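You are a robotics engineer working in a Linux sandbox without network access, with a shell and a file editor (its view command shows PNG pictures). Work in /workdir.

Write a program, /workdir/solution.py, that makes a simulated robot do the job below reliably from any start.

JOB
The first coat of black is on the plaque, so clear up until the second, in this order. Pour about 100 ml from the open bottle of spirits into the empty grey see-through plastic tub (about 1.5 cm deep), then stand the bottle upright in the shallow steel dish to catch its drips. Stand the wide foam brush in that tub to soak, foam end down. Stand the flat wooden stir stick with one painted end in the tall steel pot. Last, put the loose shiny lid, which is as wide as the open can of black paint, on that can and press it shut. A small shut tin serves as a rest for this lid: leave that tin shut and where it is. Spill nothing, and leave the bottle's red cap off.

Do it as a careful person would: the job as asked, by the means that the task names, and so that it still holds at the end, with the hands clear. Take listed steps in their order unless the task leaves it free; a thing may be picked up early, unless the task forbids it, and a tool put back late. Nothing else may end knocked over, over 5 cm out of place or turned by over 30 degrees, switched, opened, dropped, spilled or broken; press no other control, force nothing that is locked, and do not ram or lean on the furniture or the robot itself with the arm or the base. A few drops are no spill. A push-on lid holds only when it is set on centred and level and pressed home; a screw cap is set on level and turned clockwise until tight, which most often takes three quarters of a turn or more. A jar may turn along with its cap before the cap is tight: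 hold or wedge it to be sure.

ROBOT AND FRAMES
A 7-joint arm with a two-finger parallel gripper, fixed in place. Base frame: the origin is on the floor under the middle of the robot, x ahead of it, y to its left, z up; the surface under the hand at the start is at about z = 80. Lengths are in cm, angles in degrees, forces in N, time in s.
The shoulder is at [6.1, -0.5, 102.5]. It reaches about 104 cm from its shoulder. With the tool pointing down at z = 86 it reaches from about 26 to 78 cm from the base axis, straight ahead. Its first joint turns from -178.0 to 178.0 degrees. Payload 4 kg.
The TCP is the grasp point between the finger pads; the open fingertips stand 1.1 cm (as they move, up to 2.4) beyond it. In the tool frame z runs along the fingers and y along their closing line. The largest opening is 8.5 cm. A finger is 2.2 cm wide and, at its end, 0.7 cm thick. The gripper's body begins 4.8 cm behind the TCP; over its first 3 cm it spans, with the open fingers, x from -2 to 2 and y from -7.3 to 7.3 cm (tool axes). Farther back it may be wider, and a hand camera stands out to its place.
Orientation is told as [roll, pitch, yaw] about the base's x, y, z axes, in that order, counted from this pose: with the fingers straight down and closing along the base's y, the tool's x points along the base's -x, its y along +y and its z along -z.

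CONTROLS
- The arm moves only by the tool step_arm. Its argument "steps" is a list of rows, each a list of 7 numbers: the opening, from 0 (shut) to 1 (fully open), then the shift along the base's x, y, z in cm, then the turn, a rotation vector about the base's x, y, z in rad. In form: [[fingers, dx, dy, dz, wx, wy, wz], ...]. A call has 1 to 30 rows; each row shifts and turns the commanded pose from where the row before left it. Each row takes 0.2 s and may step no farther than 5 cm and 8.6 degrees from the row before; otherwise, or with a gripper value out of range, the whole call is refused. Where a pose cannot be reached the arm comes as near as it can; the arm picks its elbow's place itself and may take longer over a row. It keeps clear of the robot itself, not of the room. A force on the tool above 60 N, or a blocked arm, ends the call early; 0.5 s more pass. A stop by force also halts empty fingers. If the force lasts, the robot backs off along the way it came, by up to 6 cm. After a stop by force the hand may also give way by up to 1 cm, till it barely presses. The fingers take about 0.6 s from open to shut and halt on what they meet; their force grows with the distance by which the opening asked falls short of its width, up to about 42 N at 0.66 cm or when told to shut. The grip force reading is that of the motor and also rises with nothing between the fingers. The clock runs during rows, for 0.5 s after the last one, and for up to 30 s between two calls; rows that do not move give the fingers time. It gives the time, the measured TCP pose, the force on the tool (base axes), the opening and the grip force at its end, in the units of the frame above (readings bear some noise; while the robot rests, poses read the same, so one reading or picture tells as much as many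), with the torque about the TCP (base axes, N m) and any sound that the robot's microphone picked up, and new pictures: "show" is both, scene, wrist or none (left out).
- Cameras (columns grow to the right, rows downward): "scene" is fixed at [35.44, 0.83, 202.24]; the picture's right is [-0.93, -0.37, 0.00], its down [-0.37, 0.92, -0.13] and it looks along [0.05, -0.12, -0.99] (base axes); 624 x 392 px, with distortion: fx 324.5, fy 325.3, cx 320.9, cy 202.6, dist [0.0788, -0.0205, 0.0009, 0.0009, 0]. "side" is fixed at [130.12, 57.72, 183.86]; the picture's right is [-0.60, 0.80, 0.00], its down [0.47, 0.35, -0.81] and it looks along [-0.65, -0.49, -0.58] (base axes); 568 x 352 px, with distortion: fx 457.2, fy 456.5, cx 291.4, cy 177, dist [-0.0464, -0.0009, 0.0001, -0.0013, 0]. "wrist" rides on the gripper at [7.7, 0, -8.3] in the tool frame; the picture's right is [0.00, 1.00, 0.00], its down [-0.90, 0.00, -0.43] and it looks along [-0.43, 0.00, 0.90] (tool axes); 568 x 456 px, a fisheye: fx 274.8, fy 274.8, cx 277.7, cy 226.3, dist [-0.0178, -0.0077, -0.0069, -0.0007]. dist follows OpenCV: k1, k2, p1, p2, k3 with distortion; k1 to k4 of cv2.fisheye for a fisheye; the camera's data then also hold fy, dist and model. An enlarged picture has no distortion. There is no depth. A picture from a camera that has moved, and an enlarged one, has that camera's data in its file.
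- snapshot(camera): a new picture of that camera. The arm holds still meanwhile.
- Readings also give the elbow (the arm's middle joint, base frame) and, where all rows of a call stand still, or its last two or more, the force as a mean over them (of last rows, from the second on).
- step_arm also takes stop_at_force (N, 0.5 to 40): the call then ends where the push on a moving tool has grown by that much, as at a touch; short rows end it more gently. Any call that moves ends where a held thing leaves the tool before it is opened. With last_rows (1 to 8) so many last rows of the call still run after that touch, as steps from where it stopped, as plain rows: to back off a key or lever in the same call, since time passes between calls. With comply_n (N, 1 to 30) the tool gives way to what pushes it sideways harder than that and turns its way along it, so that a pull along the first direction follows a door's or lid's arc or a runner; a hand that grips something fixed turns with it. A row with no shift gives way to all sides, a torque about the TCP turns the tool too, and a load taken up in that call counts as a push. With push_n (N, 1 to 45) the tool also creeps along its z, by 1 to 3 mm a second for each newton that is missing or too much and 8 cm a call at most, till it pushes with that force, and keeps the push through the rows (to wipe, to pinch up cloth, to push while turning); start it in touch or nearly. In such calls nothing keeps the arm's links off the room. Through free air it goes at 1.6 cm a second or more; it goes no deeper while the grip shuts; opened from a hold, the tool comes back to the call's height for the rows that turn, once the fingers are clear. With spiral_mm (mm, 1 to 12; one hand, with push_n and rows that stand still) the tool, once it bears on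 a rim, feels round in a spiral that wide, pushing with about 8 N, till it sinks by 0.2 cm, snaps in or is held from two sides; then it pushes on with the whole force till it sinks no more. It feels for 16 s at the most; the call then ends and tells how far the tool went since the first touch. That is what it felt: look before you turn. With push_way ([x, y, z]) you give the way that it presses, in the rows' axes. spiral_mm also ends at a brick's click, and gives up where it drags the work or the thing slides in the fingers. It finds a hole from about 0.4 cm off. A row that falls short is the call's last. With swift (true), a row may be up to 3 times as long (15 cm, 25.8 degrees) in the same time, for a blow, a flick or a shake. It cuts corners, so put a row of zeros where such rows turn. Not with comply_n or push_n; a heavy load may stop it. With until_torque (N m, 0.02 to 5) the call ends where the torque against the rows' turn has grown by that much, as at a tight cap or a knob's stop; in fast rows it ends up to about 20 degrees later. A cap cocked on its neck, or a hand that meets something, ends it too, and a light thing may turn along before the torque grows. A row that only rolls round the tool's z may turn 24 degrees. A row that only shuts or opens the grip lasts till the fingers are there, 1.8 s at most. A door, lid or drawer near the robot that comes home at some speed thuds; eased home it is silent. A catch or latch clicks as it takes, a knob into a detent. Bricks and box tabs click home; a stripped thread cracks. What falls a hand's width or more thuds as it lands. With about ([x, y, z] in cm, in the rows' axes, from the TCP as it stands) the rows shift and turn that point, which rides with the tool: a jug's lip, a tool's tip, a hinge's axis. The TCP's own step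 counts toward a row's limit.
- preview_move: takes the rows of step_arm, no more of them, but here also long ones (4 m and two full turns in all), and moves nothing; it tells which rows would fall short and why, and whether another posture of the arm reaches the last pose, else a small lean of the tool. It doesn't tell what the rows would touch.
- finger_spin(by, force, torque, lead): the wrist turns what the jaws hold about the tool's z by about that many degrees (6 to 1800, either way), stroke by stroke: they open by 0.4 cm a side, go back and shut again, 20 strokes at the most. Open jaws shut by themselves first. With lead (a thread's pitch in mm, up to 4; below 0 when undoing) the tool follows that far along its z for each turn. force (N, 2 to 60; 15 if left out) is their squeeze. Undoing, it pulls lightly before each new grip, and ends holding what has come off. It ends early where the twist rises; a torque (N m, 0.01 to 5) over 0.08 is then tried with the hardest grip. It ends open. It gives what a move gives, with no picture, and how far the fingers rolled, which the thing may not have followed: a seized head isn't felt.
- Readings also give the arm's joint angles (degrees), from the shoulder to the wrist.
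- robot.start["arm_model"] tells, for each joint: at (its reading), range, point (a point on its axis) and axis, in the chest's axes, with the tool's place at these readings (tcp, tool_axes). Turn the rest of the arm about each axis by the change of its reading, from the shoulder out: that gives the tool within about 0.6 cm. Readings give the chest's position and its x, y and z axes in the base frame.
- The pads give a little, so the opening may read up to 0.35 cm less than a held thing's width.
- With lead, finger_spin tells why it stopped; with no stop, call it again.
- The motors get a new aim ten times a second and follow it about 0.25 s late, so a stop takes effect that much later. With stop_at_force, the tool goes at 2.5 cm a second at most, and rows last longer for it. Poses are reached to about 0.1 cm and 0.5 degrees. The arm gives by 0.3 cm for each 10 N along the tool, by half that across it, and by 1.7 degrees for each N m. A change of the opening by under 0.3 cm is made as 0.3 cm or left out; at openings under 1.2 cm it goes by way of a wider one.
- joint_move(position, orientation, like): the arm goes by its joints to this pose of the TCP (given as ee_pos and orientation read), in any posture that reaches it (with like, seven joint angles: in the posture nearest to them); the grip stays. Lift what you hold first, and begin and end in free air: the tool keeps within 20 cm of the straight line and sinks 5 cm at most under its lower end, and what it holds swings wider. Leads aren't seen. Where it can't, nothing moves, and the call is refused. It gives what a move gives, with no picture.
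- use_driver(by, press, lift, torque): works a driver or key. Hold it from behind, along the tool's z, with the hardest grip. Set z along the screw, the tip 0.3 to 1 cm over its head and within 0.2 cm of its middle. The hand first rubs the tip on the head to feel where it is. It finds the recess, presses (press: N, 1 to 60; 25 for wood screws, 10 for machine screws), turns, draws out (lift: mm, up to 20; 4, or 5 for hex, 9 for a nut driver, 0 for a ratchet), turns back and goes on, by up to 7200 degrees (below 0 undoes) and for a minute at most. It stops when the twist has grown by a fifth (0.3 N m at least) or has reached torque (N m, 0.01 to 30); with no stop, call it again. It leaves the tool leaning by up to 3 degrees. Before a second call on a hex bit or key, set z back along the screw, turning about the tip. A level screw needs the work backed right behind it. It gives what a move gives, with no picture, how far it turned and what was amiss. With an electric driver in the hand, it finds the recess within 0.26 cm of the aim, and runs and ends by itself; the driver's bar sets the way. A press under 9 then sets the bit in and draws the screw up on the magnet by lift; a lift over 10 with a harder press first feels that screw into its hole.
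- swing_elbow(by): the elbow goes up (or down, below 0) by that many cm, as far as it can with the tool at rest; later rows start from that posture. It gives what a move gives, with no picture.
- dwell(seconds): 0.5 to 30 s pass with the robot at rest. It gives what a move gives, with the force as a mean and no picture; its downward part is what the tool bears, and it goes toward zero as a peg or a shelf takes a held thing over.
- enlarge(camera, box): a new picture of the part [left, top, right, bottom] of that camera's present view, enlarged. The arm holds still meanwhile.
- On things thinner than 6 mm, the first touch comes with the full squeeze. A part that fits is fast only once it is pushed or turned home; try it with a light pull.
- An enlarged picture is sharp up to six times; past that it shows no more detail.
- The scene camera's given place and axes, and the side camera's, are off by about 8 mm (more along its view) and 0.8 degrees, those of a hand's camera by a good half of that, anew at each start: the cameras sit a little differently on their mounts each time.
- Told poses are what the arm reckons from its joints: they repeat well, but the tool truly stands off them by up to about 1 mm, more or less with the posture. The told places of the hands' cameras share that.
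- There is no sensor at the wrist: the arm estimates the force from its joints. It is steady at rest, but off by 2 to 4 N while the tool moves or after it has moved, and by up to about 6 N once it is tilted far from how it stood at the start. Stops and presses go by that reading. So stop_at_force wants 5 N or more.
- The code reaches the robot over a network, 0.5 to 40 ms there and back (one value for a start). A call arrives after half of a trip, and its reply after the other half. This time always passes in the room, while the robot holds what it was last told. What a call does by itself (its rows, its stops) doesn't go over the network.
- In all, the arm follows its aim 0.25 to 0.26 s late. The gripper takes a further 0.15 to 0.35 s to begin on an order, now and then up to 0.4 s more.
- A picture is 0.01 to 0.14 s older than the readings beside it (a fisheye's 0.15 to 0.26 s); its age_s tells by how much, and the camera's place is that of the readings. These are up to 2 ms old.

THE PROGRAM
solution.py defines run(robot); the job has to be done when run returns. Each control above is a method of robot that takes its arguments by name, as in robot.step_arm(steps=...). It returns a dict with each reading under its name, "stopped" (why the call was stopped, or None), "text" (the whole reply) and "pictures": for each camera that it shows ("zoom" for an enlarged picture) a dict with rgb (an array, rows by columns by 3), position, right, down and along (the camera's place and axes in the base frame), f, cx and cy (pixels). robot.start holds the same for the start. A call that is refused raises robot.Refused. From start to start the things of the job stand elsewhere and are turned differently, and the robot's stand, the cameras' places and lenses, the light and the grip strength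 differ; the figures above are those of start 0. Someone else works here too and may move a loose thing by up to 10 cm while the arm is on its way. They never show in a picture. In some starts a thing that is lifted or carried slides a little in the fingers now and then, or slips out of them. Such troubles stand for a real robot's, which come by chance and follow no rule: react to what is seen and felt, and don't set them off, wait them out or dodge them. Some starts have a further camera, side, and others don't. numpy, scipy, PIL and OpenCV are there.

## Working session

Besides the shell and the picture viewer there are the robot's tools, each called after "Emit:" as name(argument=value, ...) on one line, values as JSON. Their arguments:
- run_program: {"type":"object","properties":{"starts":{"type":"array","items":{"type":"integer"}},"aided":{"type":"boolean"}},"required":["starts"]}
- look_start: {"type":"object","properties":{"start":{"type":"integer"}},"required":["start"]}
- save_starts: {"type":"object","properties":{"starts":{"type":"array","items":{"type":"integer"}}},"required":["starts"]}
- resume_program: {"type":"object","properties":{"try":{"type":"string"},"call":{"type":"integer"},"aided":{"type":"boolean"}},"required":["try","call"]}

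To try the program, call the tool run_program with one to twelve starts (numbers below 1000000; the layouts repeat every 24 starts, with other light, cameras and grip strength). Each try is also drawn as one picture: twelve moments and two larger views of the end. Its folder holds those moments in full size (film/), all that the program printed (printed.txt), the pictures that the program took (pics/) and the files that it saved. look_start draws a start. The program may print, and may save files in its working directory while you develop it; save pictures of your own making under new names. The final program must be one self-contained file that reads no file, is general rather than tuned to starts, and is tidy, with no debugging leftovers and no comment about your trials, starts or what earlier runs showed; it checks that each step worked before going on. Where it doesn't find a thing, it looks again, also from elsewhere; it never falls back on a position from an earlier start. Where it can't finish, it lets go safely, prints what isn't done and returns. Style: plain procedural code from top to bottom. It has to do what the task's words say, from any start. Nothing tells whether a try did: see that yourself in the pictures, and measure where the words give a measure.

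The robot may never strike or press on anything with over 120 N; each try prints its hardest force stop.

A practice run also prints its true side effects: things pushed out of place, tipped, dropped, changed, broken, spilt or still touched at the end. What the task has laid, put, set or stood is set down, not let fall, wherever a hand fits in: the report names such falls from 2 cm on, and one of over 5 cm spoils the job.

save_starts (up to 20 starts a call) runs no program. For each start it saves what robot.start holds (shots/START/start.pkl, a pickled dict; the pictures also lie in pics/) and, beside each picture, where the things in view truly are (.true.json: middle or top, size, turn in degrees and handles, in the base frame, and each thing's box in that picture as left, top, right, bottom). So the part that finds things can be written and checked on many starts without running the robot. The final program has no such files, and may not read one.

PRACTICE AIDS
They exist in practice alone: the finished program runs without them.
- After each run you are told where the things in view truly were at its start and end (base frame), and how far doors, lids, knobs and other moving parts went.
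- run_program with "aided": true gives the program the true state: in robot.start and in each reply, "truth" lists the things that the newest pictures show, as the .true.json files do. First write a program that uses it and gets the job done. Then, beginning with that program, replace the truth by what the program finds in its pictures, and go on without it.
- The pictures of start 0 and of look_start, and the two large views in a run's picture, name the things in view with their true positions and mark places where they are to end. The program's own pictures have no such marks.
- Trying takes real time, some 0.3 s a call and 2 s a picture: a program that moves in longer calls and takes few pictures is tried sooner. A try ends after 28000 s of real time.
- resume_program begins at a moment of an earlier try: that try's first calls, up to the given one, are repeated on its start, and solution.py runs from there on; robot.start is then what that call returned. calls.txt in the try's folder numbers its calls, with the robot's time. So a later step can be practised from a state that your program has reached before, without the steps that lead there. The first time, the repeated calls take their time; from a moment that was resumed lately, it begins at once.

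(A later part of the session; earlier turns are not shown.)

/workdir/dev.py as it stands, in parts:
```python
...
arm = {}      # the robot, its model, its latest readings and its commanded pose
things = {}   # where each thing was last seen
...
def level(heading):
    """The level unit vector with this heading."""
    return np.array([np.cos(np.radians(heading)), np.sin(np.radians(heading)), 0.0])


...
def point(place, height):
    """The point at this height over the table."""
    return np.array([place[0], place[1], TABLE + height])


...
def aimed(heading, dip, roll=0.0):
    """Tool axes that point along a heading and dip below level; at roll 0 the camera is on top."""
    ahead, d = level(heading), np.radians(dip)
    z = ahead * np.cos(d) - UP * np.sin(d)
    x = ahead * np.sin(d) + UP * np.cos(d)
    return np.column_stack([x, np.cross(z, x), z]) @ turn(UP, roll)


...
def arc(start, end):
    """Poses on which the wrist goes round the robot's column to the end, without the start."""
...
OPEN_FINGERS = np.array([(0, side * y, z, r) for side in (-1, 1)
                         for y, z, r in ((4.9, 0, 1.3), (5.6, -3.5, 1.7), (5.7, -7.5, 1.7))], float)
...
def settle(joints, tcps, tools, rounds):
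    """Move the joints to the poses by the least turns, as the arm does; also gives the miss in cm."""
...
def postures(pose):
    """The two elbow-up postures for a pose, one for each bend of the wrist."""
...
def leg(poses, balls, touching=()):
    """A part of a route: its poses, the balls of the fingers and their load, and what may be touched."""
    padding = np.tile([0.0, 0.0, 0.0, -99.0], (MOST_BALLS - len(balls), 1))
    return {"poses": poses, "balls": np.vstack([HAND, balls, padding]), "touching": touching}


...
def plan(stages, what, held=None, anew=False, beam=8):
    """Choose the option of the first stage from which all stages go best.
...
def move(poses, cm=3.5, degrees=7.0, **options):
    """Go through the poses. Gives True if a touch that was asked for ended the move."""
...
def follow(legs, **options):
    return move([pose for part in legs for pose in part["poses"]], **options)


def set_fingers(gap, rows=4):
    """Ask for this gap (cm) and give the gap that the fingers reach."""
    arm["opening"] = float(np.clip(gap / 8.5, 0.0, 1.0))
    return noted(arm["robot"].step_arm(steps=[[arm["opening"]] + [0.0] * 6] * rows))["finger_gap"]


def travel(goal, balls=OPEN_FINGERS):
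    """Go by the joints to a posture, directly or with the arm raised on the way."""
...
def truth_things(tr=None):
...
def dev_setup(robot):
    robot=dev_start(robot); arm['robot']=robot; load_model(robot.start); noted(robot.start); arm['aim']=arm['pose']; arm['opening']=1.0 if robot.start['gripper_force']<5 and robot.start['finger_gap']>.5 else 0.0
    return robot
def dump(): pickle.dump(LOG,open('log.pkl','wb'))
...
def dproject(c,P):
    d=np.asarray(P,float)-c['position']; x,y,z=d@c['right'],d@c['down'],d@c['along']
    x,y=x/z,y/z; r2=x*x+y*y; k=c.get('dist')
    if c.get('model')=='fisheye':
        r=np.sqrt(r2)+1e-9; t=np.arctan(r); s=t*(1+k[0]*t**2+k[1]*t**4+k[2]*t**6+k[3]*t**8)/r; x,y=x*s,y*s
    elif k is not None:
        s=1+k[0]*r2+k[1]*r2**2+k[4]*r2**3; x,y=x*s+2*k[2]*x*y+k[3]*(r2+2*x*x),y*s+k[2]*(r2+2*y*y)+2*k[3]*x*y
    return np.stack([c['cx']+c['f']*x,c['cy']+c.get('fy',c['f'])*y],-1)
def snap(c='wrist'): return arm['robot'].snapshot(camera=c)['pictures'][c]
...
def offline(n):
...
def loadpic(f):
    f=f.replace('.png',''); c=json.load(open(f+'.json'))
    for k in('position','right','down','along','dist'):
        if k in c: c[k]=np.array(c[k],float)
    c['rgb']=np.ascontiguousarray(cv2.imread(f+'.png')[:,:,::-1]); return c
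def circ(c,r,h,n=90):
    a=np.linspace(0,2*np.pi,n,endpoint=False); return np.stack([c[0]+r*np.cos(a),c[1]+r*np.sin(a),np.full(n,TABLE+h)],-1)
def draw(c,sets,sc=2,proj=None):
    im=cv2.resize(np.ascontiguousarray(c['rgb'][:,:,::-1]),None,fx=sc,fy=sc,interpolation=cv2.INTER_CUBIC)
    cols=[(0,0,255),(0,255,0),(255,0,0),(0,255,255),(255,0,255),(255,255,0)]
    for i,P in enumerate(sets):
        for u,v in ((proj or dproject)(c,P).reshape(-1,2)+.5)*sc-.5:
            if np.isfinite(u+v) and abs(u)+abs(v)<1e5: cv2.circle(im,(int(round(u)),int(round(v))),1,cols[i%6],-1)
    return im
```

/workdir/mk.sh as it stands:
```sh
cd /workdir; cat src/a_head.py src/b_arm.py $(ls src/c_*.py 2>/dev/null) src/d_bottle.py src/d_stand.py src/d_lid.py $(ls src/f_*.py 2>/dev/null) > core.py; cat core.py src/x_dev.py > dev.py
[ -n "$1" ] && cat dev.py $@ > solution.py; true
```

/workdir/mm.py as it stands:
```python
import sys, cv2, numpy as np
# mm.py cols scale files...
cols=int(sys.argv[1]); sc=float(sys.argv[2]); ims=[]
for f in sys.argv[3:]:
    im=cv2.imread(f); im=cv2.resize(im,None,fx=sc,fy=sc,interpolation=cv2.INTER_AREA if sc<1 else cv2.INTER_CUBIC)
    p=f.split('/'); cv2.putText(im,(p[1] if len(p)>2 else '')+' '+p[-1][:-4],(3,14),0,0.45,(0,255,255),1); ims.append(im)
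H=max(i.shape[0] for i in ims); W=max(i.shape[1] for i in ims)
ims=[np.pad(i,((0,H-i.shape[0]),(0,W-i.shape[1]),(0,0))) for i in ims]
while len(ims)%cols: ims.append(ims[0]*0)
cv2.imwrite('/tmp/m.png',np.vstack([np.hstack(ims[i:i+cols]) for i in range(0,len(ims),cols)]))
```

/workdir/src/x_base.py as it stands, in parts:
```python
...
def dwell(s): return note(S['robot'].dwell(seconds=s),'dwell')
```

Emit:
run_program(starts=[48,50,51,52], aided=true)

```text
start 48: the program ran to its end; ended at 97 s after 43 calls; force stops 0; side effects: none; picture: runs/016_start48/film.png
truly, at the start (base frame, cm): spirits bottle middle [59.1, 28.1, 92.1], turned -37.0 degrees; rinsing tub middle [55.2, 4.0, 84.7], turned 128.0 degrees; dish top [30.5, 14.7, 80.4], turned -19.0 degrees; wide foam brush middle [61.3, -28.2, 80.8], turned -114.0 degrees; stir stick middle [46.0, -2.0, 80.2], turned -90.0 degrees; brush pot middle [27.5, -49.2, 85.2], turned -129.0 degrees; black enamel can middle [80.4, -13.8, 85.4], turned -111.0 degrees; steel parts dish middle [30.5, 14.7, 82.0], turned -19.0 degrees; black enamel can lid middle [38.0, -25.0, 87.9], turned -90.0 degrees; lid middle [50.0, 30.0, 81.1], turned -90.0 degrees; small enamel tin middle [38.0, -25.0, 83.5], turned -90.0 degrees
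truly, at the end (base frame, cm): spirits bottle middle [59.1, 28.1, 92.1], turned -37.0 degrees; rinsing tub middle [56.8, 12.0, 84.7], turned 126.0 degrees; dish top [30.5, 14.7, 80.4], turned -19.0 degrees; wide foam brush middle [61.3, -28.2, 80.8], turned -114.0 degrees; stir stick middle [46.0, -2.0, 80.2], turned -90.0 degrees; brush pot middle [27.5, -49.2, 85.2], turned -129.0 degrees; black enamel can middle [80.4, -13.8, 85.4], turned -111.0 degrees; steel parts dish middle [30.5, 14.7, 82.0], turned -19.0 degrees; black enamel can lid middle [38.0, -25.0, 87.9], turned -90.0 degrees; small enamel tin middle [38.0, -25.0, 83.5], turned -90.0 degrees; lid middle [50.0, 30.0, 81.1], turned -90.0 degrees; wide foam brush head middle [57.9, -35.8, 81.1]; dust rag middle [80.2, 23.3, 80.3], its own corners [[65.9, 36.0, 80.3], [67.3, 10.0, 80.4], [93.6, 11.2, 80.3], [92.1, 37.1, 80.4]], 100% lying open

start 50: the program ran to its end; ended at 98 s after 43 calls; force stops 0; side effects: none; picture: runs/016_start50/film.png
truly, at the start (base frame, cm): spirits bottle middle [60.4, 52.6, 92.1], turned 118.0 degrees; rinsing tub middle [64.1, 17.1, 84.7], turned -16.0 degrees; dish top [33.5, 36.2, 80.4], turned -177.0 degrees; wide foam brush middle [53.0, -0.4, 80.8], turned 57.0 degrees; stir stick middle [48.0, 28.6, 80.2], turned 79.0 degrees; brush pot middle [31.8, -12.4, 85.2], turned -108.0 degrees; black enamel can middle [85.1, 6.7, 85.4], turned -48.0 degrees; black enamel can lid middle [38.0, 5.0, 87.9], turned -90.0 degrees; turntable tray middle [58.4, -33.9, 85.1], turned to -0.0 degrees (shut 0.0, open 360.0); small enamel tin middle [38.0, 5.0, 83.5], turned -90.0 degrees; wide foam brush head middle [57.6, 6.5, 81.1]
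truly, at the end (base frame, cm): spirits bottle middle [60.4, 52.6, 92.1], turned 118.0 degrees; rinsing tub middle [64.1, 17.1, 84.7], turned -16.0 degrees; dish top [33.5, 36.2, 80.4], turned -177.0 degrees; wide foam brush middle [53.0, -0.4, 80.8], turned 57.0 degrees; stir stick middle [47.9, 28.5, 80.2], turned 79.0 degrees; brush pot middle [31.8, -12.4, 85.2], turned -108.0 degrees; black enamel can middle [85.1, 6.7, 85.4], turned -48.0 degrees; steel parts dish middle [33.5, 36.2, 82.0], turned -177.0 degrees; black enamel can lid middle [38.0, 5.0, 87.9], turned -90.0 degrees; small enamel tin middle [38.0, 5.0, 83.5], turned -90.0 degrees; wide foam brush head middle [57.6, 6.5, 81.1]; lid middle [50.0, 60.0, 81.1], turned -90.0 degrees
truly, parts that move: turntable tray turns from 0 (shut) to 360 (open) degrees: -0 at the start, -0 to -0 on the way, -0 at the end

start 51: the program ran to its end; ended at 87 s after 42 calls; force stops 0; side effects: none; picture: runs/016_start51/film.png
truly, at the start (base frame, cm): spirits bottle middle [67.9, -15.7, 92.1], turned -141.0 degrees; rinsing tub middle [61.2, -27.3, 84.7], turned 145.0 degrees; dish top [49.8, 3.4, 80.4], turned -31.0 degrees; wide foam brush middle [42.7, -41.5, 80.8], turned 4.0 degrees; stir stick middle [52.3, -19.8, 80.2], turned -135.0 degrees; brush pot middle [7.8, -33.9, 85.2], turned -28.0 degrees; black enamel can middle [63.3, -55.6, 85.4], turned -50.0 degrees; black enamel can lid middle [30.4, -30.4, 87.9], turned -135.0 degrees; small enamel tin middle [30.4, -30.4, 83.5], turned -135.0 degrees
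truly, at the end (base frame, cm): spirits bottle middle [67.9, -15.7, 92.1], turned -141.0 degrees; rinsing tub middle [61.2, -27.3, 84.7], turned 145.0 degrees; dish top [49.8, 3.4, 80.4], turned -31.0 degrees; wide foam brush middle [42.7, -41.5, 80.8], turned 4.0 degrees; stir stick middle [52.2, -19.7, 80.2], turned -135.0 degrees; brush pot middle [7.8, -33.9, 85.2], turned -28.0 degrees; black enamel can middle [63.3, -55.6, 85.4], turned -50.0 degrees; steel parts dish middle [49.8, 3.4, 82.0], turned -31.0 degrees; lid middle [77.8, 0.0, 81.1], turned -135.0 degrees; wide foam brush head middle [51.1, -41.0, 81.1]; black enamel can lid middle [30.4, -30.4, 87.9], turned -135.0 degrees; small enamel tin middle [30.4, -30.4, 83.5], turned -135.0 degrees; dust rag middle [94.4, -26.0, 80.3], its own corners [[93.3, -6.9, 80.3], [75.9, -26.3, 80.4], [95.3, -44.1, 80.3], [112.6, -24.7, 80.4]], 100% lying open

start 52: the program ran to its end; ended at 86 s after 42 calls; force stops 0; side effects: none; picture: runs/016_start52/film.png
truly, at the start (base frame, cm): spirits bottle middle [77.7, -8.4, 92.1], turned 46.0 degrees; rinsing tub middle [60.3, -27.4, 84.7], turned 48.0 degrees; dish top [52.5, 12.8, 80.4], turned 60.0 degrees; wide foam brush middle [42.3, -36.1, 80.8], turned 22.0 degrees; stir stick middle [53.7, -10.6, 80.2], turned -136.0 degrees; brush pot middle [1.3, -39.6, 85.2], turned -170.0 degrees; black enamel can middle [58.7, -48.1, 85.4], turned -13.0 degrees; black enamel can lid middle [26.9, -26.9, 87.9], turned -135.0 degrees; small enamel tin middle [26.9, -26.9, 83.5], turned -135.0 degrees; wide foam brush head middle [50.1, -33.0, 81.1]
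truly, at the end (base frame, cm): spirits bottle middle [77.7, -8.4, 92.1], turned 46.0 degrees; rinsing tub middle [60.3, -27.4, 84.7], turned 48.0 degrees; dish top [52.5, 12.8, 80.4], turned 60.0 degrees; wide foam brush middle [42.3, -36.1, 80.8], turned 22.0 degrees; stir stick middle [53.6, -10.6, 80.2], turned -136.0 degrees; brush pot middle [1.3, -39.6, 85.2], turned -170.0 degrees; black enamel can middle [58.7, -48.1, 85.4], turned -13.0 degrees; lid middle [74.2, 3.5, 81.1], turned -135.0 degrees; steel parts dish middle [52.5, 12.8, 82.0], turned 60.0 degrees; wide foam brush head middle [50.1, -33.0, 81.1]; black enamel can lid middle [26.9, -26.9, 87.9], turned -135.0 degrees; small enamel tin middle [26.9, -26.9, 83.5], turned -135.0 degrees; dust rag middle [90.9, -22.5, 80.3], its own corners [[89.7, -3.4, 80.3], [72.4, -22.8, 80.4], [91.8, -40.6, 80.3], [109.1, -21.2, 80.4]], 100% lying open
```

```bash
cd /workdir; ls runs; for r in runs/01[6-9]*; do echo $r; cat $r/out.txt | cut -c1-110; done
```

```text
003_start24
004_start24
005_start24
006_start24
007_start24
008_start24
009_start24
010_start24
011_start24
012_start24
013_start24
014_start24
015_start24
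016_start48
016_start50
016_start51
016_start52
runs/016_start48
where 2.68
grip 21.6 [46.01, -3.53, 82.37] F [-0.16, 0.37, 0.91] T [0.0, -0.11, 0.04] gap 2.68 11.9  
up 23.1 [45.97, -3.48, 94.36] F [-0.3, 0.7, -2.1] T [-0.06, -0.1, 0.0] gap 2.68 12.2  
swung 36.1 [46.01, -3.5, 94.37] F [-0.4, 0.9, 1.5] T [0.13, -0.07, 0.0] gap 2.68 11.6  
{'name': 'stir stick', 'centre': [46.0, -2.0, 80.2], 'size': [30.0, 2.7, 0.4], 'yaw': -90.0, 'tilt': 0, 'foot_
where 2.68
grip 49.7 [46.02, 2.0, 82.36] F [0.35, 1.11, 0.43] T [-0.11, 0.03, 0.09] gap 2.68 12.3  
up 51.2 [45.98, 1.99, 94.4] F [1.4, -0.4, -0.6] T [0.13, 0.14, 0.07] gap 2.68 12.7  
swung 64.2 [46.03, 2.03, 94.34] F [0.4, 1.3, 0.6] T [-0.14, 0.05, 0.03] gap 2.68 12.5  
{'name': 'stir stick', 'centre': [46.0, -2.0, 80.2], 'size': [30.0, 2.7, 0.4], 'yaw': -90.0, 'tilt': 0, 'foot_
where 2.68
grip 77.6 [46.01, 1.95, 82.37] F [1.37, 0.85, -0.22] T [0.0, 0.1, 0.08] gap 2.68 12.1  
up 79.1 [45.99, 2.01, 94.37] F [0.3, 1.3, -1.4] T [-0.1, -0.05, -0.05] gap 2.68 12.6  
swung 92.1 [46.01, 1.98, 94.36] F [0.3, 0.9, 0.5] T [-0.12, -0.09, 0.07] gap 2.68 12.9  
{'name': 'stir stick', 'centre': [46.0, -2.0, 80.2], 'size': [30.0, 2.7, 0.4], 'yaw': -90.0, 'tilt': 0, 'foot_
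runs/016_start50
where 2.74
grip 19.8 [47.27, 24.66, 82.37] F [0.05, 0.86, -0.13] T [-0.35, 0.15, 0.17] gap 2.74 16.1  
up 21.3 [47.16, 24.67, 94.33] F [0.0, -0.5, -0.1] T [-0.09, 0.16, 0.0] gap 2.74 16.6  
swung 34.5 [47.28, 24.68, 94.43] F [1.0, -0.5, 1.1] T [-0.03, 0.2, 0.08] gap 2.74 16.5  
{'name': 'stir stick', 'centre': [48.0, 28.6, 80.2], 'size': [30.0, 2.7, 0.4], 'yaw': 79.0, 'tilt': 0, 'foot_t
where 2.74
grip 49.8 [47.29, 24.72, 82.38] F [0.2, -0.09, 0.95] T [0.08, 0.19, 0.1] gap 2.74 16.2  
up 51.3 [47.21, 24.64, 94.37] F [0.9, 0.7, -0.7] T [-0.3, 0.3, -0.19] gap 2.74 16.1  
swung 64.5 [47.26, 24.71, 94.39] F [0.0, 0.0, 0.6] T [-0.17, 0.12, 0.12] gap 2.74 16.8  
{'name': 'stir stick', 'centre': [48.0, 28.6, 80.2], 'size': [30.0, 2.7, 0.4], 'yaw': 79.0, 'tilt': 0, 'foot_t
where 2.74
grip 78.0 [47.29, 24.68, 82.38] F [-0.32, 1.74, 0.73] T [-0.41, 0.08, 0.08] gap 2.74 16.3  
up 79.6 [47.18, 24.67, 94.45] F [-0.8, 0.3, -1.2] T [-0.12, -0.18, -0.04] gap 2.74 16.5  
swung 92.6 [47.26, 24.7, 94.4] F [-0.3, 1.1, 1.1] T [-0.23, 0.1, 0.19] gap 2.74 16.4  
{'name': 'stir stick', 'centre': [47.9, 28.5, 80.2], 'size': [30.0, 2.7, 0.4], 'yaw': 79.0, 'tilt': 0, 'foot_t
runs/016_start51
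where 2.72
grip 11.5 [56.54, -15.57, 82.41] F [-0.96, -0.45, 1.05] T [-0.02, -0.14, 0.06] gap 2.72 9.4  
up 13.1 [56.51, -15.54, 94.41] F [0.2, -1.4, -1.2] T [0.28, 0.12, 0.06] gap 2.72 9.3  
swung 26.2 [56.58, -15.6, 94.41] F [-1.3, -0.6, 1.4] T [0.03, 0.13, 0.23] gap 2.72 9.1  
{'name': 'stir stick', 'centre': [52.3, -19.8, 80.2], 'size': [30.0, 2.7, 0.4], 'yaw': -135.0, 'tilt': 0, 'foo
where 2.68
grip 39.8 [56.54, -15.61, 82.38] F [-0.46, -1.38, 0.73] T [0.2, 0.07, 0.04] gap 2.68 9.6  
up 41.3 [56.56, -15.55, 94.41] F [-0.1, -0.1, -0.6] T [0.09, -0.04, -0.03] gap 2.68 9.8  
swung 54.3 [56.53, -15.6, 94.4] F [-1.7, -0.7, 1.0] T [0.04, -0.26, -0.01] gap 2.68 9.8  
{'name': 'stir stick', 'centre': [52.3, -19.7, 80.2], 'size': [30.0, 2.7, 0.4], 'yaw': -135.0, 'tilt': 0, 'foo
where 2.68
grip 67.8 [56.59, -15.48, 82.38] F [-0.65, -1.41, 1.56] T [0.29, -0.17, 0.06] gap 2.68 9.3  
up 69.4 [56.53, -15.46, 94.45] F [-1.3, -0.8, -1.0] T [0.21, -0.23, 0.19] gap 2.68 9.1  
swung 82.5 [56.53, -15.51, 94.34] F [-0.1, -2.2, 0.5] T [0.63, 0.03, 0.08] gap 2.68 9.5  
{'name': 'stir stick', 'centre': [52.2, -19.7, 80.2], 'size': [30.0, 2.7, 0.4], 'yaw': -135.0, 'tilt': 0, 'foo
runs/016_start52
where 2.69
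grip 10.2 [56.58, -7.81, 82.34] F [-0.37, 0.69, -0.57] T [-0.25, -0.04, 0.18] gap 2.69 15.4  
up 11.8 [56.59, -7.83, 94.33] F [-0.3, 0.6, -1.7] T [0.0, 0.1, 0.1] gap 2.69 15.5  
swung 24.9 [56.64, -7.91, 94.32] F [0.4, 1.0, -0.4] T [-0.32, -0.03, 0.11] gap 2.69 15.0  
{'name': 'stir stick', 'centre': [53.6, -10.6, 80.2], 'size': [30.0, 2.7, 0.4], 'yaw': -136.0, 'tilt': 0, 'foo
where 2.69
grip 38.6 [56.47, -7.8, 82.38] F [0.15, 0.45, -1.11] T [-0.09, 0.07, 0.12] gap 2.69 16.8  
up 40.3 [56.45, -7.86, 94.39] F [-0.1, 1.3, -1.8] T [-0.14, 0.02, 0.04] gap 2.69 16.2  
swung 53.3 [56.54, -7.85, 94.36] F [0.0, 0.9, 0.3] T [-0.31, 0.02, 0.19] gap 2.69 16.6  
{'name': 'stir stick', 'centre': [53.6, -10.6, 80.2], 'size': [30.0, 2.7, 0.4], 'yaw': -136.0, 'tilt': 0, 'foo
where 2.69
grip 66.9 [56.49, -7.81, 82.35] F [-0.77, 1.85, 1.26] T [-0.38, -0.02, 0.17] gap 2.69 17.0  
up 68.5 [56.5, -7.85, 94.41] F [-0.7, 0.6, -0.2] T [-0.14, -0.09, -0.04] gap 2.69 16.5  
swung 81.7 [56.43, -7.87, 94.35] F [-0.7, -0.1, 0.3] T [-0.15, 0.01, -0.02] gap 2.69 16.5  
{'name': 'stir stick', 'centre': [53.6, -10.6, 80.2], 'size': [30.0, 2.7, 0.4], 'yaw': -136.0, 'tilt': 0, 'foo
```

```bash
cd /workdir
python3 - <<'EOF'
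import pickle,numpy as np,os
from scipy.spatial.transform import Rotation
np.set_printoptions(suppress=True,precision=2,linewidth=160)
for r in ('005','006','007'):
    f=f'runs/{r}_start24/log.pkl'
    if not os.path.exists(f): print(r,'no log'); continue
    L=pickle.load(open(f,'rb')); last=None; print(r)
    for n,name,kw,rep in L:
        if 'ee_pos' in rep: last=rep
        if name=='snapshot' and last is not None:
            for t in rep.get('truth') or []:
                if t['name']=='spirits bottle' and last['gripper_force']>10:
                    R=Rotation.from_euler('xyz',last['orientation'],degrees=True).as_matrix()@np.diag([-1,1,-1.])
                    print(n,last['time_s'],last['ee_pos'],R.T@(np.array(t['centre'])-last['ee_pos']),t['tilt'],last['finger_gap'])
EOF
```

```text
005Traceback (most recent call last):
  File "<stdin>", line 8, in <module>
ValueError: not enough values to unpack (expected 4, got 2)
```

```bash
cd /workdir && python3 - <<'EOF'
import pickle,numpy as np,os
from scipy.spatial.transform import Rotation
np.set_printoptions(suppress=True,precision=2,linewidth=160)
for r in ('005','006','007'):
    f=f'runs/{r}_start24/log.pkl'
    if not os.path.exists(f): print(r,'no log'); continue
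    L=pickle.load(open(f,'rb')); last=None; print(r)
    for e in L:
        rep=e[-1]
        if 'ee_pos' in rep: last=rep
        if last is not None:
            for t in rep.get('truth') or []:
                if t['name']=='spirits bottle' and last['gripper_force']>10 and ('ee_pos' not in rep):
                    R=Rotation.from_euler('xyz',last['orientation'],degrees=True).as_matrix()@np.diag([-1,1,-1.])
                    s=(last['time_s'],last['ee_pos'],R.T@(np.array(t['centre'])-last['ee_pos']),t['tilt'],last['finger_gap'])
                    if str(s)!=globals().get('prev'): print(*s)
                    prev=str(s)
EOF
```

```text
005
006
007
24.1 [59.05, 28.18, 89.45] [ 2.73 -0.01 -0.4 ] 0 7.12
29.1 [59.13, 28.19, 101.92] [ 2.64  0.04 -0.45] 0 7.12
31.8 [63.02, 13.08, 101.97] [ 2.6   0.01 -0.43] 0 7.12
48.7 [65.08, 15.65, 92.91] [ 2.54  0.01 -0.41] 72 7.12
59.8 [65.09, 15.68, 92.76] [ 2.56 -0.03 -0.4 ] 74 7.12
70.5 [65.21, 15.77, 92.52] [ 2.56  0.05 -0.49] 76 7.12
81.5 [65.2, 15.78, 92.34] [ 2.54  0.07 -0.48] 78 7.12
92.5 [65.29, 15.93, 92.47] [ 2.58  0.03 -0.44] 80 7.12
103.3 [65.29, 15.92, 92.69] [ 2.56 -0.04 -0.45] 82 7.12
114.3 [65.34, 15.98, 92.92] [ 2.58 -0.01 -0.37] 84 7.12
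125.1 [65.35, 16.07, 93.12] [ 2.61  0.   -0.47] 86 7.12
136.1 [65.34, 16.08, 93.36] [ 2.61  0.06 -0.46] 88 7.12
147.1 [65.38, 16.09, 93.58] [ 2.59 -0.02 -0.4 ] 90 7.12
157.8 [65.4, 16.08, 94.03] [ 2.59  0.04 -0.42] 92 7.12
166.2 [62.98, 13.23, 101.98] [ 2.6   0.01 -0.39] 0 7.12
166.2 [62.98, 13.23, 101.98] [ 2.58  0.08 -0.46] 0 7.12
170.6 [30.44, 14.77, 102.05] [ 2.51 -0.02 -0.44] 0 7.12
```

```bash
cd /workdir && ls runs/007_start24/pics | grep png | tr '\n' ' '; cat runs/007_start24/out.txt | cut -c1-200 | tail -32
```

```text
000_scene.png 000_side.png 000_wrist.png 001_scene.png 002_side.png 006_wrist.png 007_wrist.png 008_zoom.png 012_wrist.png 014_wrist.png 018_wrist.png 021_wrist.png 034_wrist.png 035_side.png 036_zoom.png 037_scene.png 038_zoom.png 049_wrist.png 050_zoom.png 051_zoom.png 062_wrist.png 063_zoom.png 064_zoom.png 075_wrist.png 076_zoom.png 077_zoom.png 088_wrist.png 089_zoom.png 090_zoom.png 101_wrist.png 102_zoom.png 103_zoom.png 113_wrist.png 114_zoom.png 115_zoom.png 126_wrist.png 127_zoom.png 128_zoom.png 138_wrist.png 139_zoom.png 140_zoom.png 151_wrist.png 152_zoom.png 153_zoom.png 163_wrist.png 164_zoom.png 165_zoom.png 169_wrist.png 170_zoom.png 171_zoom.png 173_wrist.png 182_wrist.png 183_zoom.png    72 [63.6, 13.7, 93.7]
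74 50.0 [65.1, 15.69, 92.75] F [1.2, 1.1, -5.4] T [-0.14, -0.48, -0.11] gap 7.12 20.6  
74 [5.22 5.23 5.23 5.23 5.24 5.24 5.24] 59.8 {}
   74 [63.6, 13.7, 93.5]
76 60.8 [65.21, 15.76, 92.48] F [1.3, 1.3, -5.8] T [-0.19, -0.47, 0.04] gap 7.12 20.3  
76 [5.63 5.63 5.64 5.66 5.66 5.67 5.69] 70.5 {}
   76 [63.6, 13.8, 93.1]
78 71.8 [65.19, 15.75, 92.29] F [0.4, 0.9, -5.6] T [-0.12, -0.46, 0.18] gap 7.12 20.2  
78 [5.46 5.47 5.47 5.47 5.47 5.49 5.51] 81.5 {}
   78 [63.6, 13.8, 92.8]
80 82.8 [65.29, 15.93, 92.48] F [0.8, 0.0, -5.2] T [-0.15, -0.47, 0.12] gap 7.12 20.6  
80 [5.26 5.26 5.28 5.3  5.3  5.33 5.36] 92.5 {}
   80 [63.7, 13.9, 92.9]
82 93.6 [65.29, 15.91, 92.7] F [-0.3, 0.9, -6.6] T [-0.3, -0.55, 0.0] gap 7.12 20.2  
82 [6.63 6.67 6.67 6.67 6.65 6.66 6.66] 103.3 {}
   82 [63.7, 13.9, 93.1]
84 104.6 [65.34, 15.99, 92.93] F [0.7, 0.5, -6.5] T [-0.16, -0.59, -0.04] gap 7.12 19.9  
84 [6.46 6.46 6.46 6.46 6.44 6.44 6.44] 114.3 {}
   84 [63.8, 13.9, 93.2]
86 115.4 [65.35, 16.08, 93.12] F [0.9, 0.1, -6.5] T [-0.13, -0.6, 0.09] gap 7.12 20.2  
86 [6.43 6.43 6.43 6.42 6.41 6.37 6.34] 125.1 {}
   86 [63.7, 14.0, 93.3]
88 126.4 [65.34, 16.08, 93.36] F [0.8, -0.3, -6.2] T [-0.12, -0.6, 0.07] gap 7.12 20.8  
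88 [6.16 6.12 6.07 6.05 6.01 5.99 5.95] 136.1 {}
   88 [63.7, 14.0, 93.4]
90 137.3 [65.38, 16.08, 93.54] F [0.8, 0.9, -5.9] T [-0.11, -0.55, 0.01] gap 7.12 20.5  
90 [5.78 5.72 5.67 5.61 5.54 5.49 5.42] 147.1 {}
   90 [63.8, 14.0, 93.6]
92 148.1 [65.4, 16.09, 94.05] F [0.9, 1.0, -6.0] T [-0.1, -0.56, -0.22] gap 7.12 21.2  
92 [6.   5.9  5.84 5.79 5.75 5.73 5.69] 157.8 {}
   92 [63.8, 14.0, 93.9]
down 174.4 [30.53, 14.83, 89.96] F [0.7, 2.2, -1.1] T [-0.02, -0.23, 0.04] gap 7.12 20.4 stopped in row 8: the force on the tool changed by as much as was asked; the commanded pose now lies on the row
```

```bash
cd /workdir && python3 mm.py 3 0.95 runs/007_start24/pics/{021_wrist,034_wrist,126_wrist,151_wrist,163_wrist,169_wrist,170_zoom,173_wrist,183_zoom}.png
```

```text
(no output)
```

View /tmp/m.png

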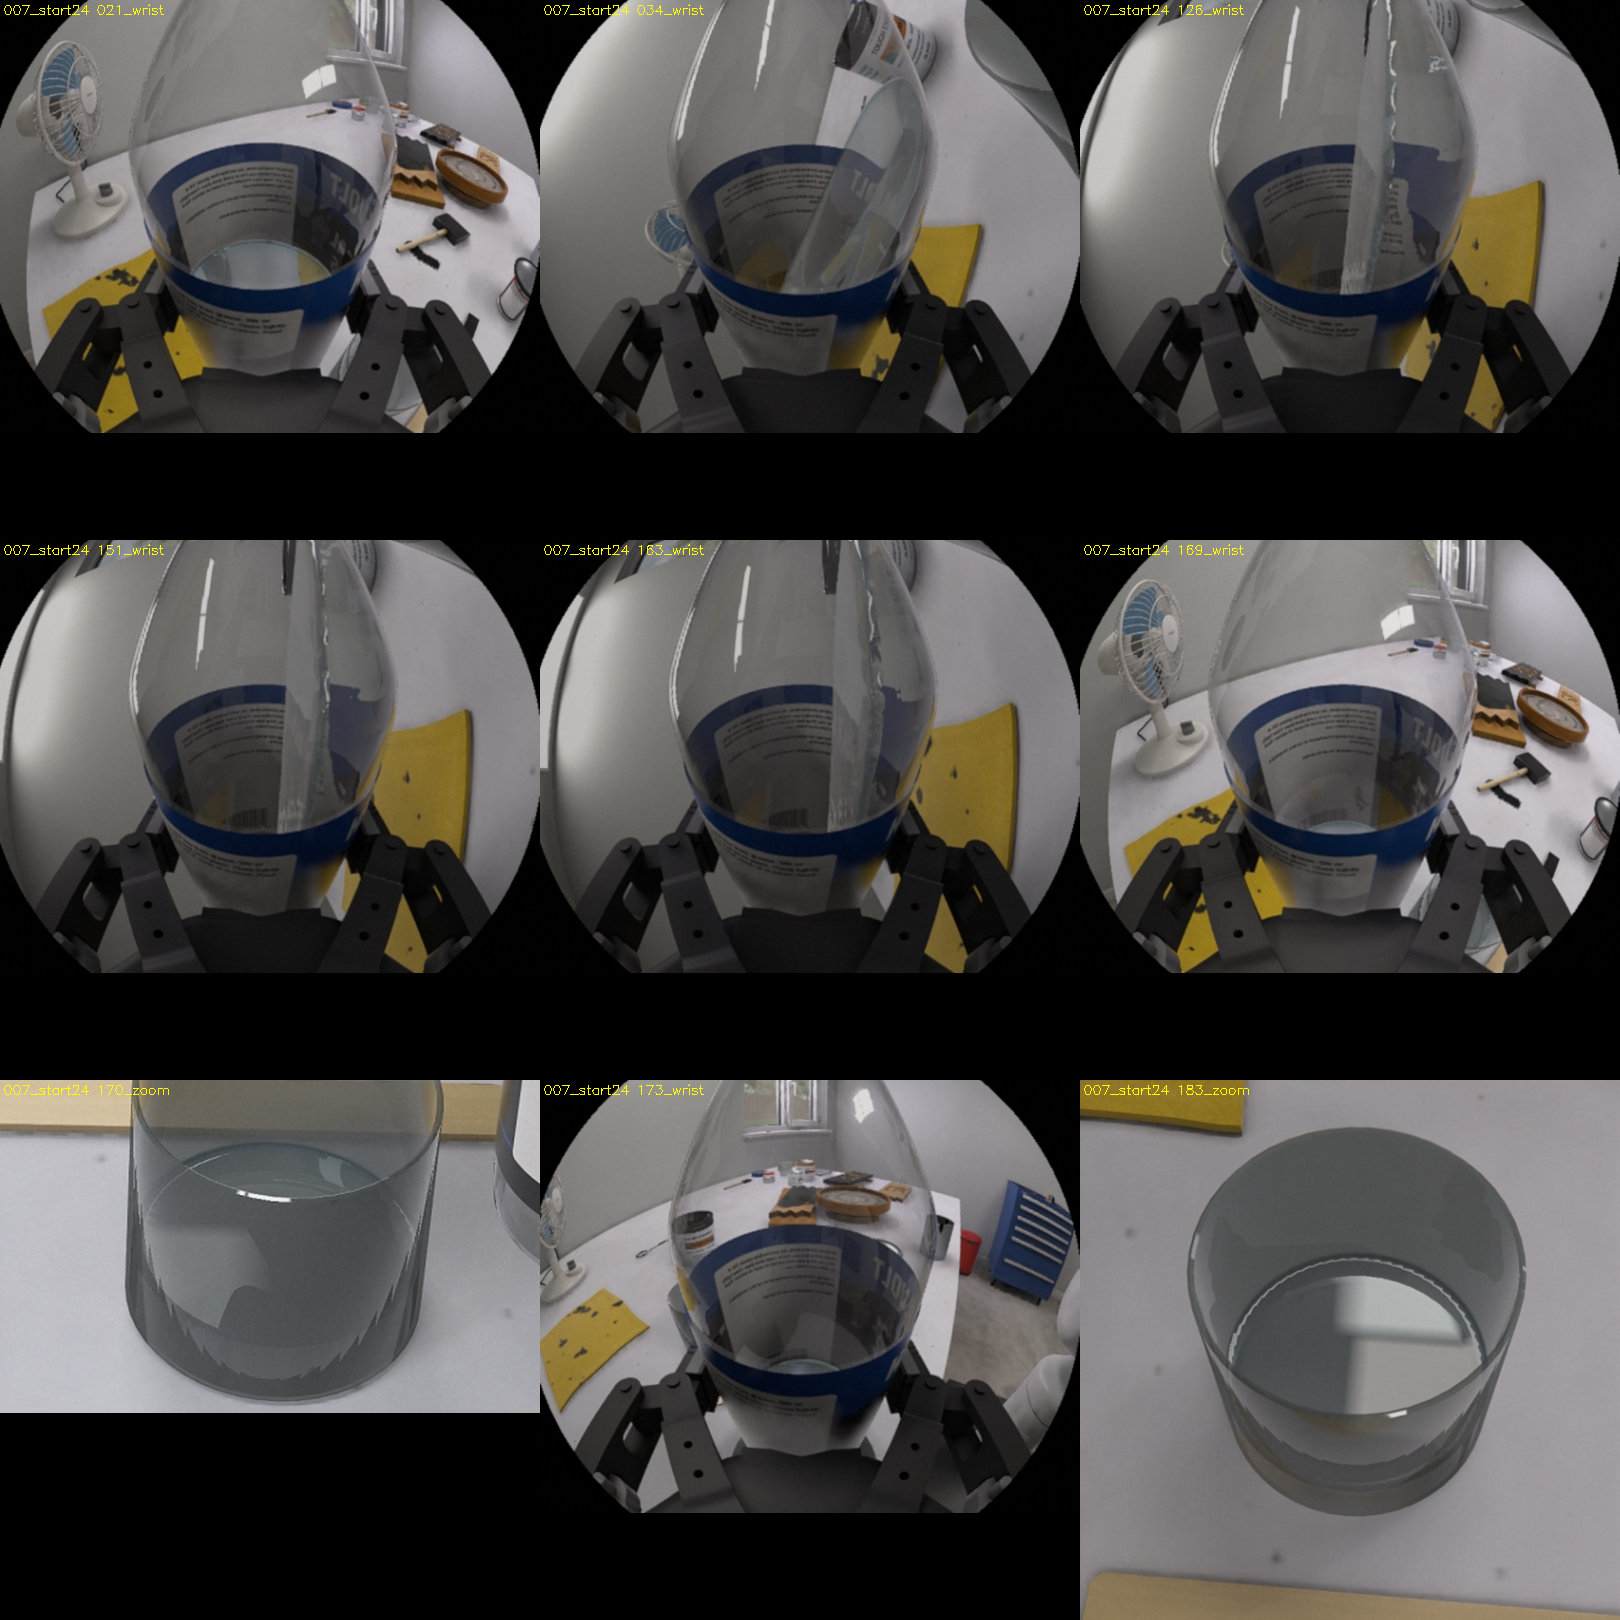

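```bash
cd /workdir && cat > t_level.py <<'EOF'
from dev import *
np.set_printoptions(suppress=True,precision=2,linewidth=160)
c=loadpic('runs/007_start24/pics/183_zoom.png'); print({k:v for k,v in c.items() if k!='rgb'},c['rgb'].shape)
g=cv2.GaussianBlur(cv2.cvtColor(c['rgb'],cv2.COLOR_RGB2GRAY).astype(np.float32),(0,0),1)
gx,gy=cv2.Sobel(g,cv2.CV_32F,1,0)/8,cv2.Sobel(g,cv2.CV_32F,0,1)/8
def sc(ctr,r,h,a0,a1):
    a=np.radians(np.linspace(a0,a1,120)); P=np.stack([ctr[0]+r*np.cos(a),ctr[1]+r*np.sin(a),np.full(120,80+h)],-1)
    uv=dproject(c,P); t=np.gradient(uv,axis=0); n=np.stack([t[:,1],-t[:,0]],1); n/=np.linalg.norm(n,axis=1)[:,None]
    v=ndimage.map_coordinates(gx,uv[:,::-1].T,order=1)*n[:,0]+ndimage.map_coordinates(gy,uv[:,::-1].T,order=1)*n[:,1]
    return v
f=lambda p:-(np.sqrt(np.abs(sc(p,p[2],9.5,0,360))).mean()+np.sqrt(np.abs(sc(p,p[3],0,130,230))).mean()*.3)
best=min((optimize.minimize(f,[55.2+dx,4+dy,5,5],method='Nelder-Mead',options={'initial_simplex':np.array([55.2+dx,4+dy,5,5])+np.vstack([np.zeros(4),.1*np.eye(4)])}) for dx in(-.6,-.3,0,.3,.6) for dy in(-.6,-.3,0,.3,.6)),key=lambda r:r.fun); print(best.x,best.fun)
p=best.x
for h in np.arange(0,4,.1): print(round(h,1),[round(float(sc(p,r,h,-50,58).mean()),1) for r in (4.6,4.7,4.8,4.9)])
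cv2.imwrite('/tmp/m.png',draw(c,[circ(p,p[2],9.5),circ(p,p[3],0),circ(p,4.8,2.3)],2))
EOF
python3 t_level.py
```

```text
{'position': array([ 40.84,   2.7 , 113.32]), 'right': array([ 0.08, -1.  , -0.  ]), 'down': array([-0.94, -0.07, -0.33]), 'along': array([ 0.33,  0.03, -0.94]), 'f': 969.7, 'cx': 288.6, 'cy': 410.4, 'age_s': 0.171} (568, 568, 3)
[55.66  3.87  5.03  4.99] -4.655849878766632
0.0 [-0.2, -0.1, 0.0, 0.7]
0.1 [-0.1, -0.1, 0.3, 0.6]
0.2 [-0.1, 0.0, 0.6, 0.2]
0.3 [-0.1, 0.4, 0.5, -0.2]
0.4 [0.1, 0.6, 0.0, -0.3]
0.5 [0.4, 0.4, -0.4, -0.0]
0.6 [0.6, -0.2, -0.4, 1.6]
0.7 [0.2, -0.5, -0.1, 8.0]
0.8 [-0.4, -0.5, 2.1, 15.8]
0.9 [-0.7, -0.1, 10.0, 12.8]
1.0 [-0.6, 3.1, 16.6, 4.4]
1.1 [0.1, 12.1, 11.1, 1.0]
1.2 [4.7, 16.2, 3.4, 0.4]
1.3 [13.7, 9.2, 0.8, 0.3]
1.4 [14.8, 2.8, 0.4, 0.2]
1.5 [7.7, 0.8, 0.3, -0.3]
1.6 [2.6, 0.4, 0.3, -1.3]
1.7 [0.9, 0.3, -0.1, -3.1]
1.8 [0.4, 0.3, -1.1, -6.2]
1.9 [0.4, 0.2, -3.6, -7.2]
2.0 [0.3, -0.8, -8.1, 1.7]
2.1 [0.3, -4.4, -7.8, 13.7]
2.2 [-0.7, -10.1, 5.3, 11.7]
2.3 [-5.5, -6.8, 15.7, 2.3]
2.4 [-11.4, 9.2, 9.7, -3.5]
2.5 [-4.0, 15.8, 0.5, -5.7]
2.6 [12.2, 7.2, -4.3, -4.4]
2.7 [14.1, -0.9, -5.7, -1.8]
2.8 [4.9, -4.9, -3.7, -0.5]
2.9 [-1.9, -5.3, -1.3, -0.2]
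3.0 [-5.0, -3.0, -0.4, -0.1]
3.1 [-4.6, -1.0, -0.2, -0.1]
3.2 [-2.4, -0.3, -0.1, -0.1]
3.3 [-0.9, -0.2, -0.1, -0.2]
3.4 [-0.3, -0.1, -0.2, -0.1]
3.5 [-0.1, -0.1, -0.1, -0.1]
3.6 [-0.1, -0.2, -0.1, -0.1]
3.7 [-0.2, -0.1, -0.1, -0.1]
3.8 [-0.2, -0.1, -0.1, -0.0]
3.9 [-0.0, -0.1, -0.1, -0.1]
```

View /tmp/m.png

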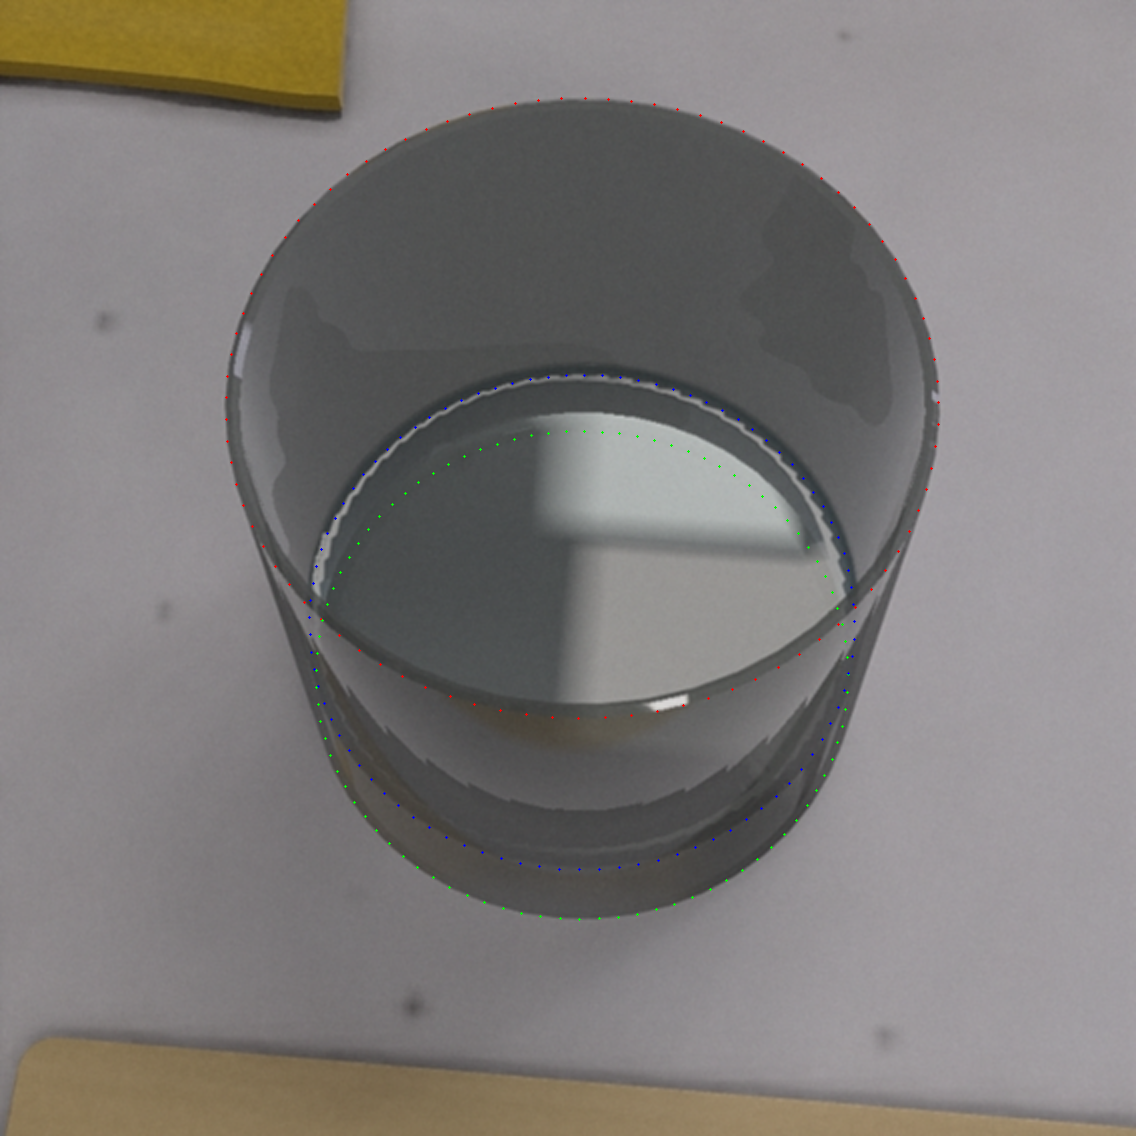

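```bash
cd /workdir
cat > src/e10.py <<'EOF'
def run(robot):
    robot=dev_setup(robot); truth_things(); META=[]
    def shot(tag,cams=('wrist',)):
        for c in cams:
            p=snap(c); META.append((tag,c,{k:v for k,v in p.items()},dict(TR),arm['joints'].copy(),arm['pose'],arm['reply']['time_s']))
        truth_things()
    for c,p in robot.start['pictures'].items(): META.append(('start',c,p,dict(TR),arm['joints'].copy(),arm['pose'],0))
    def fix(pose):
        o=plan([lambda s,_:[{'legs':[leg([pose],OPEN_FINGERS)]}]],'x',anew=True); return o
    try:
        for k,b in enumerate((60,15,-30,-75)):
            pose=(point(arm['shoulder']+36*level(b),48),aimed(b,60))
            if k==0: travel(postures(pose)[0]) ; move([pose])
            else: move(arc(arm['aim'],pose),cm=4.5,degrees=8)
            robot.dwell(seconds=.5)
            shot(f'survey{k}',('wrist','scene') if k in(0,3) else ('wrist',))
        things.setdefault('lid',np.array([38,-25.]))
        for name in ('bottle','brush','stick','lid'):
            try:
                o=plan({'bottle':[bottle_grips,pours,bottle_stands,ways_up],'lid':[lid_grips]}.get(name) or [partial(long_grips,name)],'x',anew=True)
            except Trouble as e: print(name,e); continue
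            set_fingers({'bottle':8.5,'lid':2.6}.get(name,4.2),rows=1)
            first=o['legs'][0]['poses'][0]
            travel(settle(o['posture'][None],first[0][None],first[1][None],6)[0][0]); shot(name+'_above',('wrist','scene') if name in('bottle','lid') else ('wrist',))
            if name in('bottle','lid'):
                follow(o['legs'][:1]); shot(name+'_ready'); move([first])
    finally:
        pickle.dump(META,open('meta.pkl','wb')); pickle.dump({k:v for k,v in robot.start.items() if k!='pictures'},open('start.pkl','wb'))
EOF
sh mk.sh src/e10.py; python3 - <<'EOF'
from dev import *
np.set_printoptions(suppress=True,precision=1,linewidth=160)
for n in (0,3,7,12):
    s,tr=offline(n); print(arm['shoulder'],arm['joints'])
    for b in (60,-75):
        pose=(point(arm['shoulder']+36*level(b),48),aimed(b,60)); print(postures(pose))
import glob
seen={}
for f in glob.glob('shots/*/pics/*true.json'):
    for t in json.load(open(f))['things']: seen.setdefault(t['name'],t)
for k,t in seen.items(): print(k,t.get('size'),t.get('centre'),t.get('foot_top_z'))
sh=[]
for n in [0]+list(range(2,25)):
    offline(n); sh.append(arm['shoulder'])
print(np.array(sh).T)
EOF
```

```text
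[  6.    0.  102.5] [ 14.8  14.1 -26.3  80.7   6.2  86.6 139.2]
[array([ 60. , -12.2,   0. ,  81.2,  -0. ,  80.9,   0. ]), array([  60. ,  -12.2,    0. ,   81.2,  180. ,  -80.9, -180. ])]
[array([-75. , -12.2,   0. ,  81.2,  -0. ,  80.9,   0. ]), array([ -75. ,  -12.2,    0. ,   81.2,  180. ,  -80.9, -180. ])]
[  6.   -0.  102.5] [ -56.2    3.7    0.9   80.4   -0.1   95.9 -122.9]
[array([ 60. , -12.1,   0. ,  81.2,   0. ,  80.9,   0. ]), array([  60. ,  -12.1,    0. ,   81.2, -180. ,  -80.9, -180. ])]
[array([-75. , -12.1,   0. ,  81.2,   0. ,  80.9,   0. ]), array([ -75. ,  -12.1,    0. ,   81.2, -180. ,  -80.9, -180. ])]
[  6.    0.  102.5] [  31.3    9.4   50.6   80.4   -7.2   93.6 -161.5]
[array([ 60. , -12.2,   0. ,  81.3,  -0. ,  80.9,   0. ]), array([  60. ,  -12.2,    0. ,   81.3,  180. ,  -80.9, -180. ])]
[array([-75. , -12.2,   0. ,  81.3,  -0. ,  80.9,   0. ]), array([ -75. ,  -12.2,    0. ,   81.3,  180. ,  -80.9, -180. ])]
[  6.    0.  102.5] [ -26.2    3.9   32.    74.4   -2.1  102.3 -122.3]
[array([ 60. , -12.2,   0. ,  81.2,   0. ,  80.9,  -0. ]), array([  60. ,  -12.2,    0. ,   81.2, -180. ,  -80.9,  180. ])]
[array([-75. , -12.2,   0. ,  81.2,   0. ,  80.9,  -0. ]), array([ -75. ,  -12.2,    0. ,   81.2, -180. ,  -80.9,  180. ])]
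spirits bottle [7.6, 7.6, 24.3] [67.9, -15.7, 92.1] [80.0, 104.3]
rinsing tub [10.0, 10.0, 9.5] [61.2, -27.3, 84.7] [80.0, 89.5]
dish [8.4, 8.4] None None
wide foam brush [18.5, 6.0, 1.1] [42.7, -41.5, 80.8] [80.0, 81.7]
stir stick [30.0, 2.7, 0.4] [52.3, -19.8, 80.2] [80.0, 80.4]
brush pot [8.0, 8.0, 10.5] [7.8, -33.9, 85.2] [80.0, 90.5]
black enamel can [11.1, 11.1, 10.9] [63.3, -55.6, 85.4] [80.0, 90.9]
black enamel can lid [10.5, 10.5, 0.7] [30.4, -30.4, 87.9] [87.5, 88.2]
small enamel tin [7.2, 7.2, 7.1] [30.4, -30.4, 83.5] [80.0, 87.1]
wide foam brush head None [39.9, -45.2, 81.1] None
steel parts dish [15.0, 14.6, 4.1] [49.6, 12.7, 82.0] [80.0, 84.1]
lid [3.5, 3.5, 2.2] [77.8, 0.0, 81.1] [80.0, 82.2]
turntable tray None [10.3, -72.3, 85.1] None
[[  6.    6.    6.    6.    6.    6.    6.    6.    6.    6.    6.    6.    6.    6.    6.    6.    6.    6.    6.    6.    6.    6.    6.    6. ]
 [  0.    0.   -0.    0.    0.    0.    0.   -0.    0.    0.   -0.    0.   -0.    0.    0.    0.    0.    0.    0.   -0.    0.    0.    0.   -0. ]
 [102.5 102.5 102.5 102.5 102.5 102.5 102.5 102.5 102.5 102.5 102.5 102.5 102.5 102.5 102.5 102.5 102.5 102.5 102.5 102.5 102.5 102.5 102.5 102.5]]
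```

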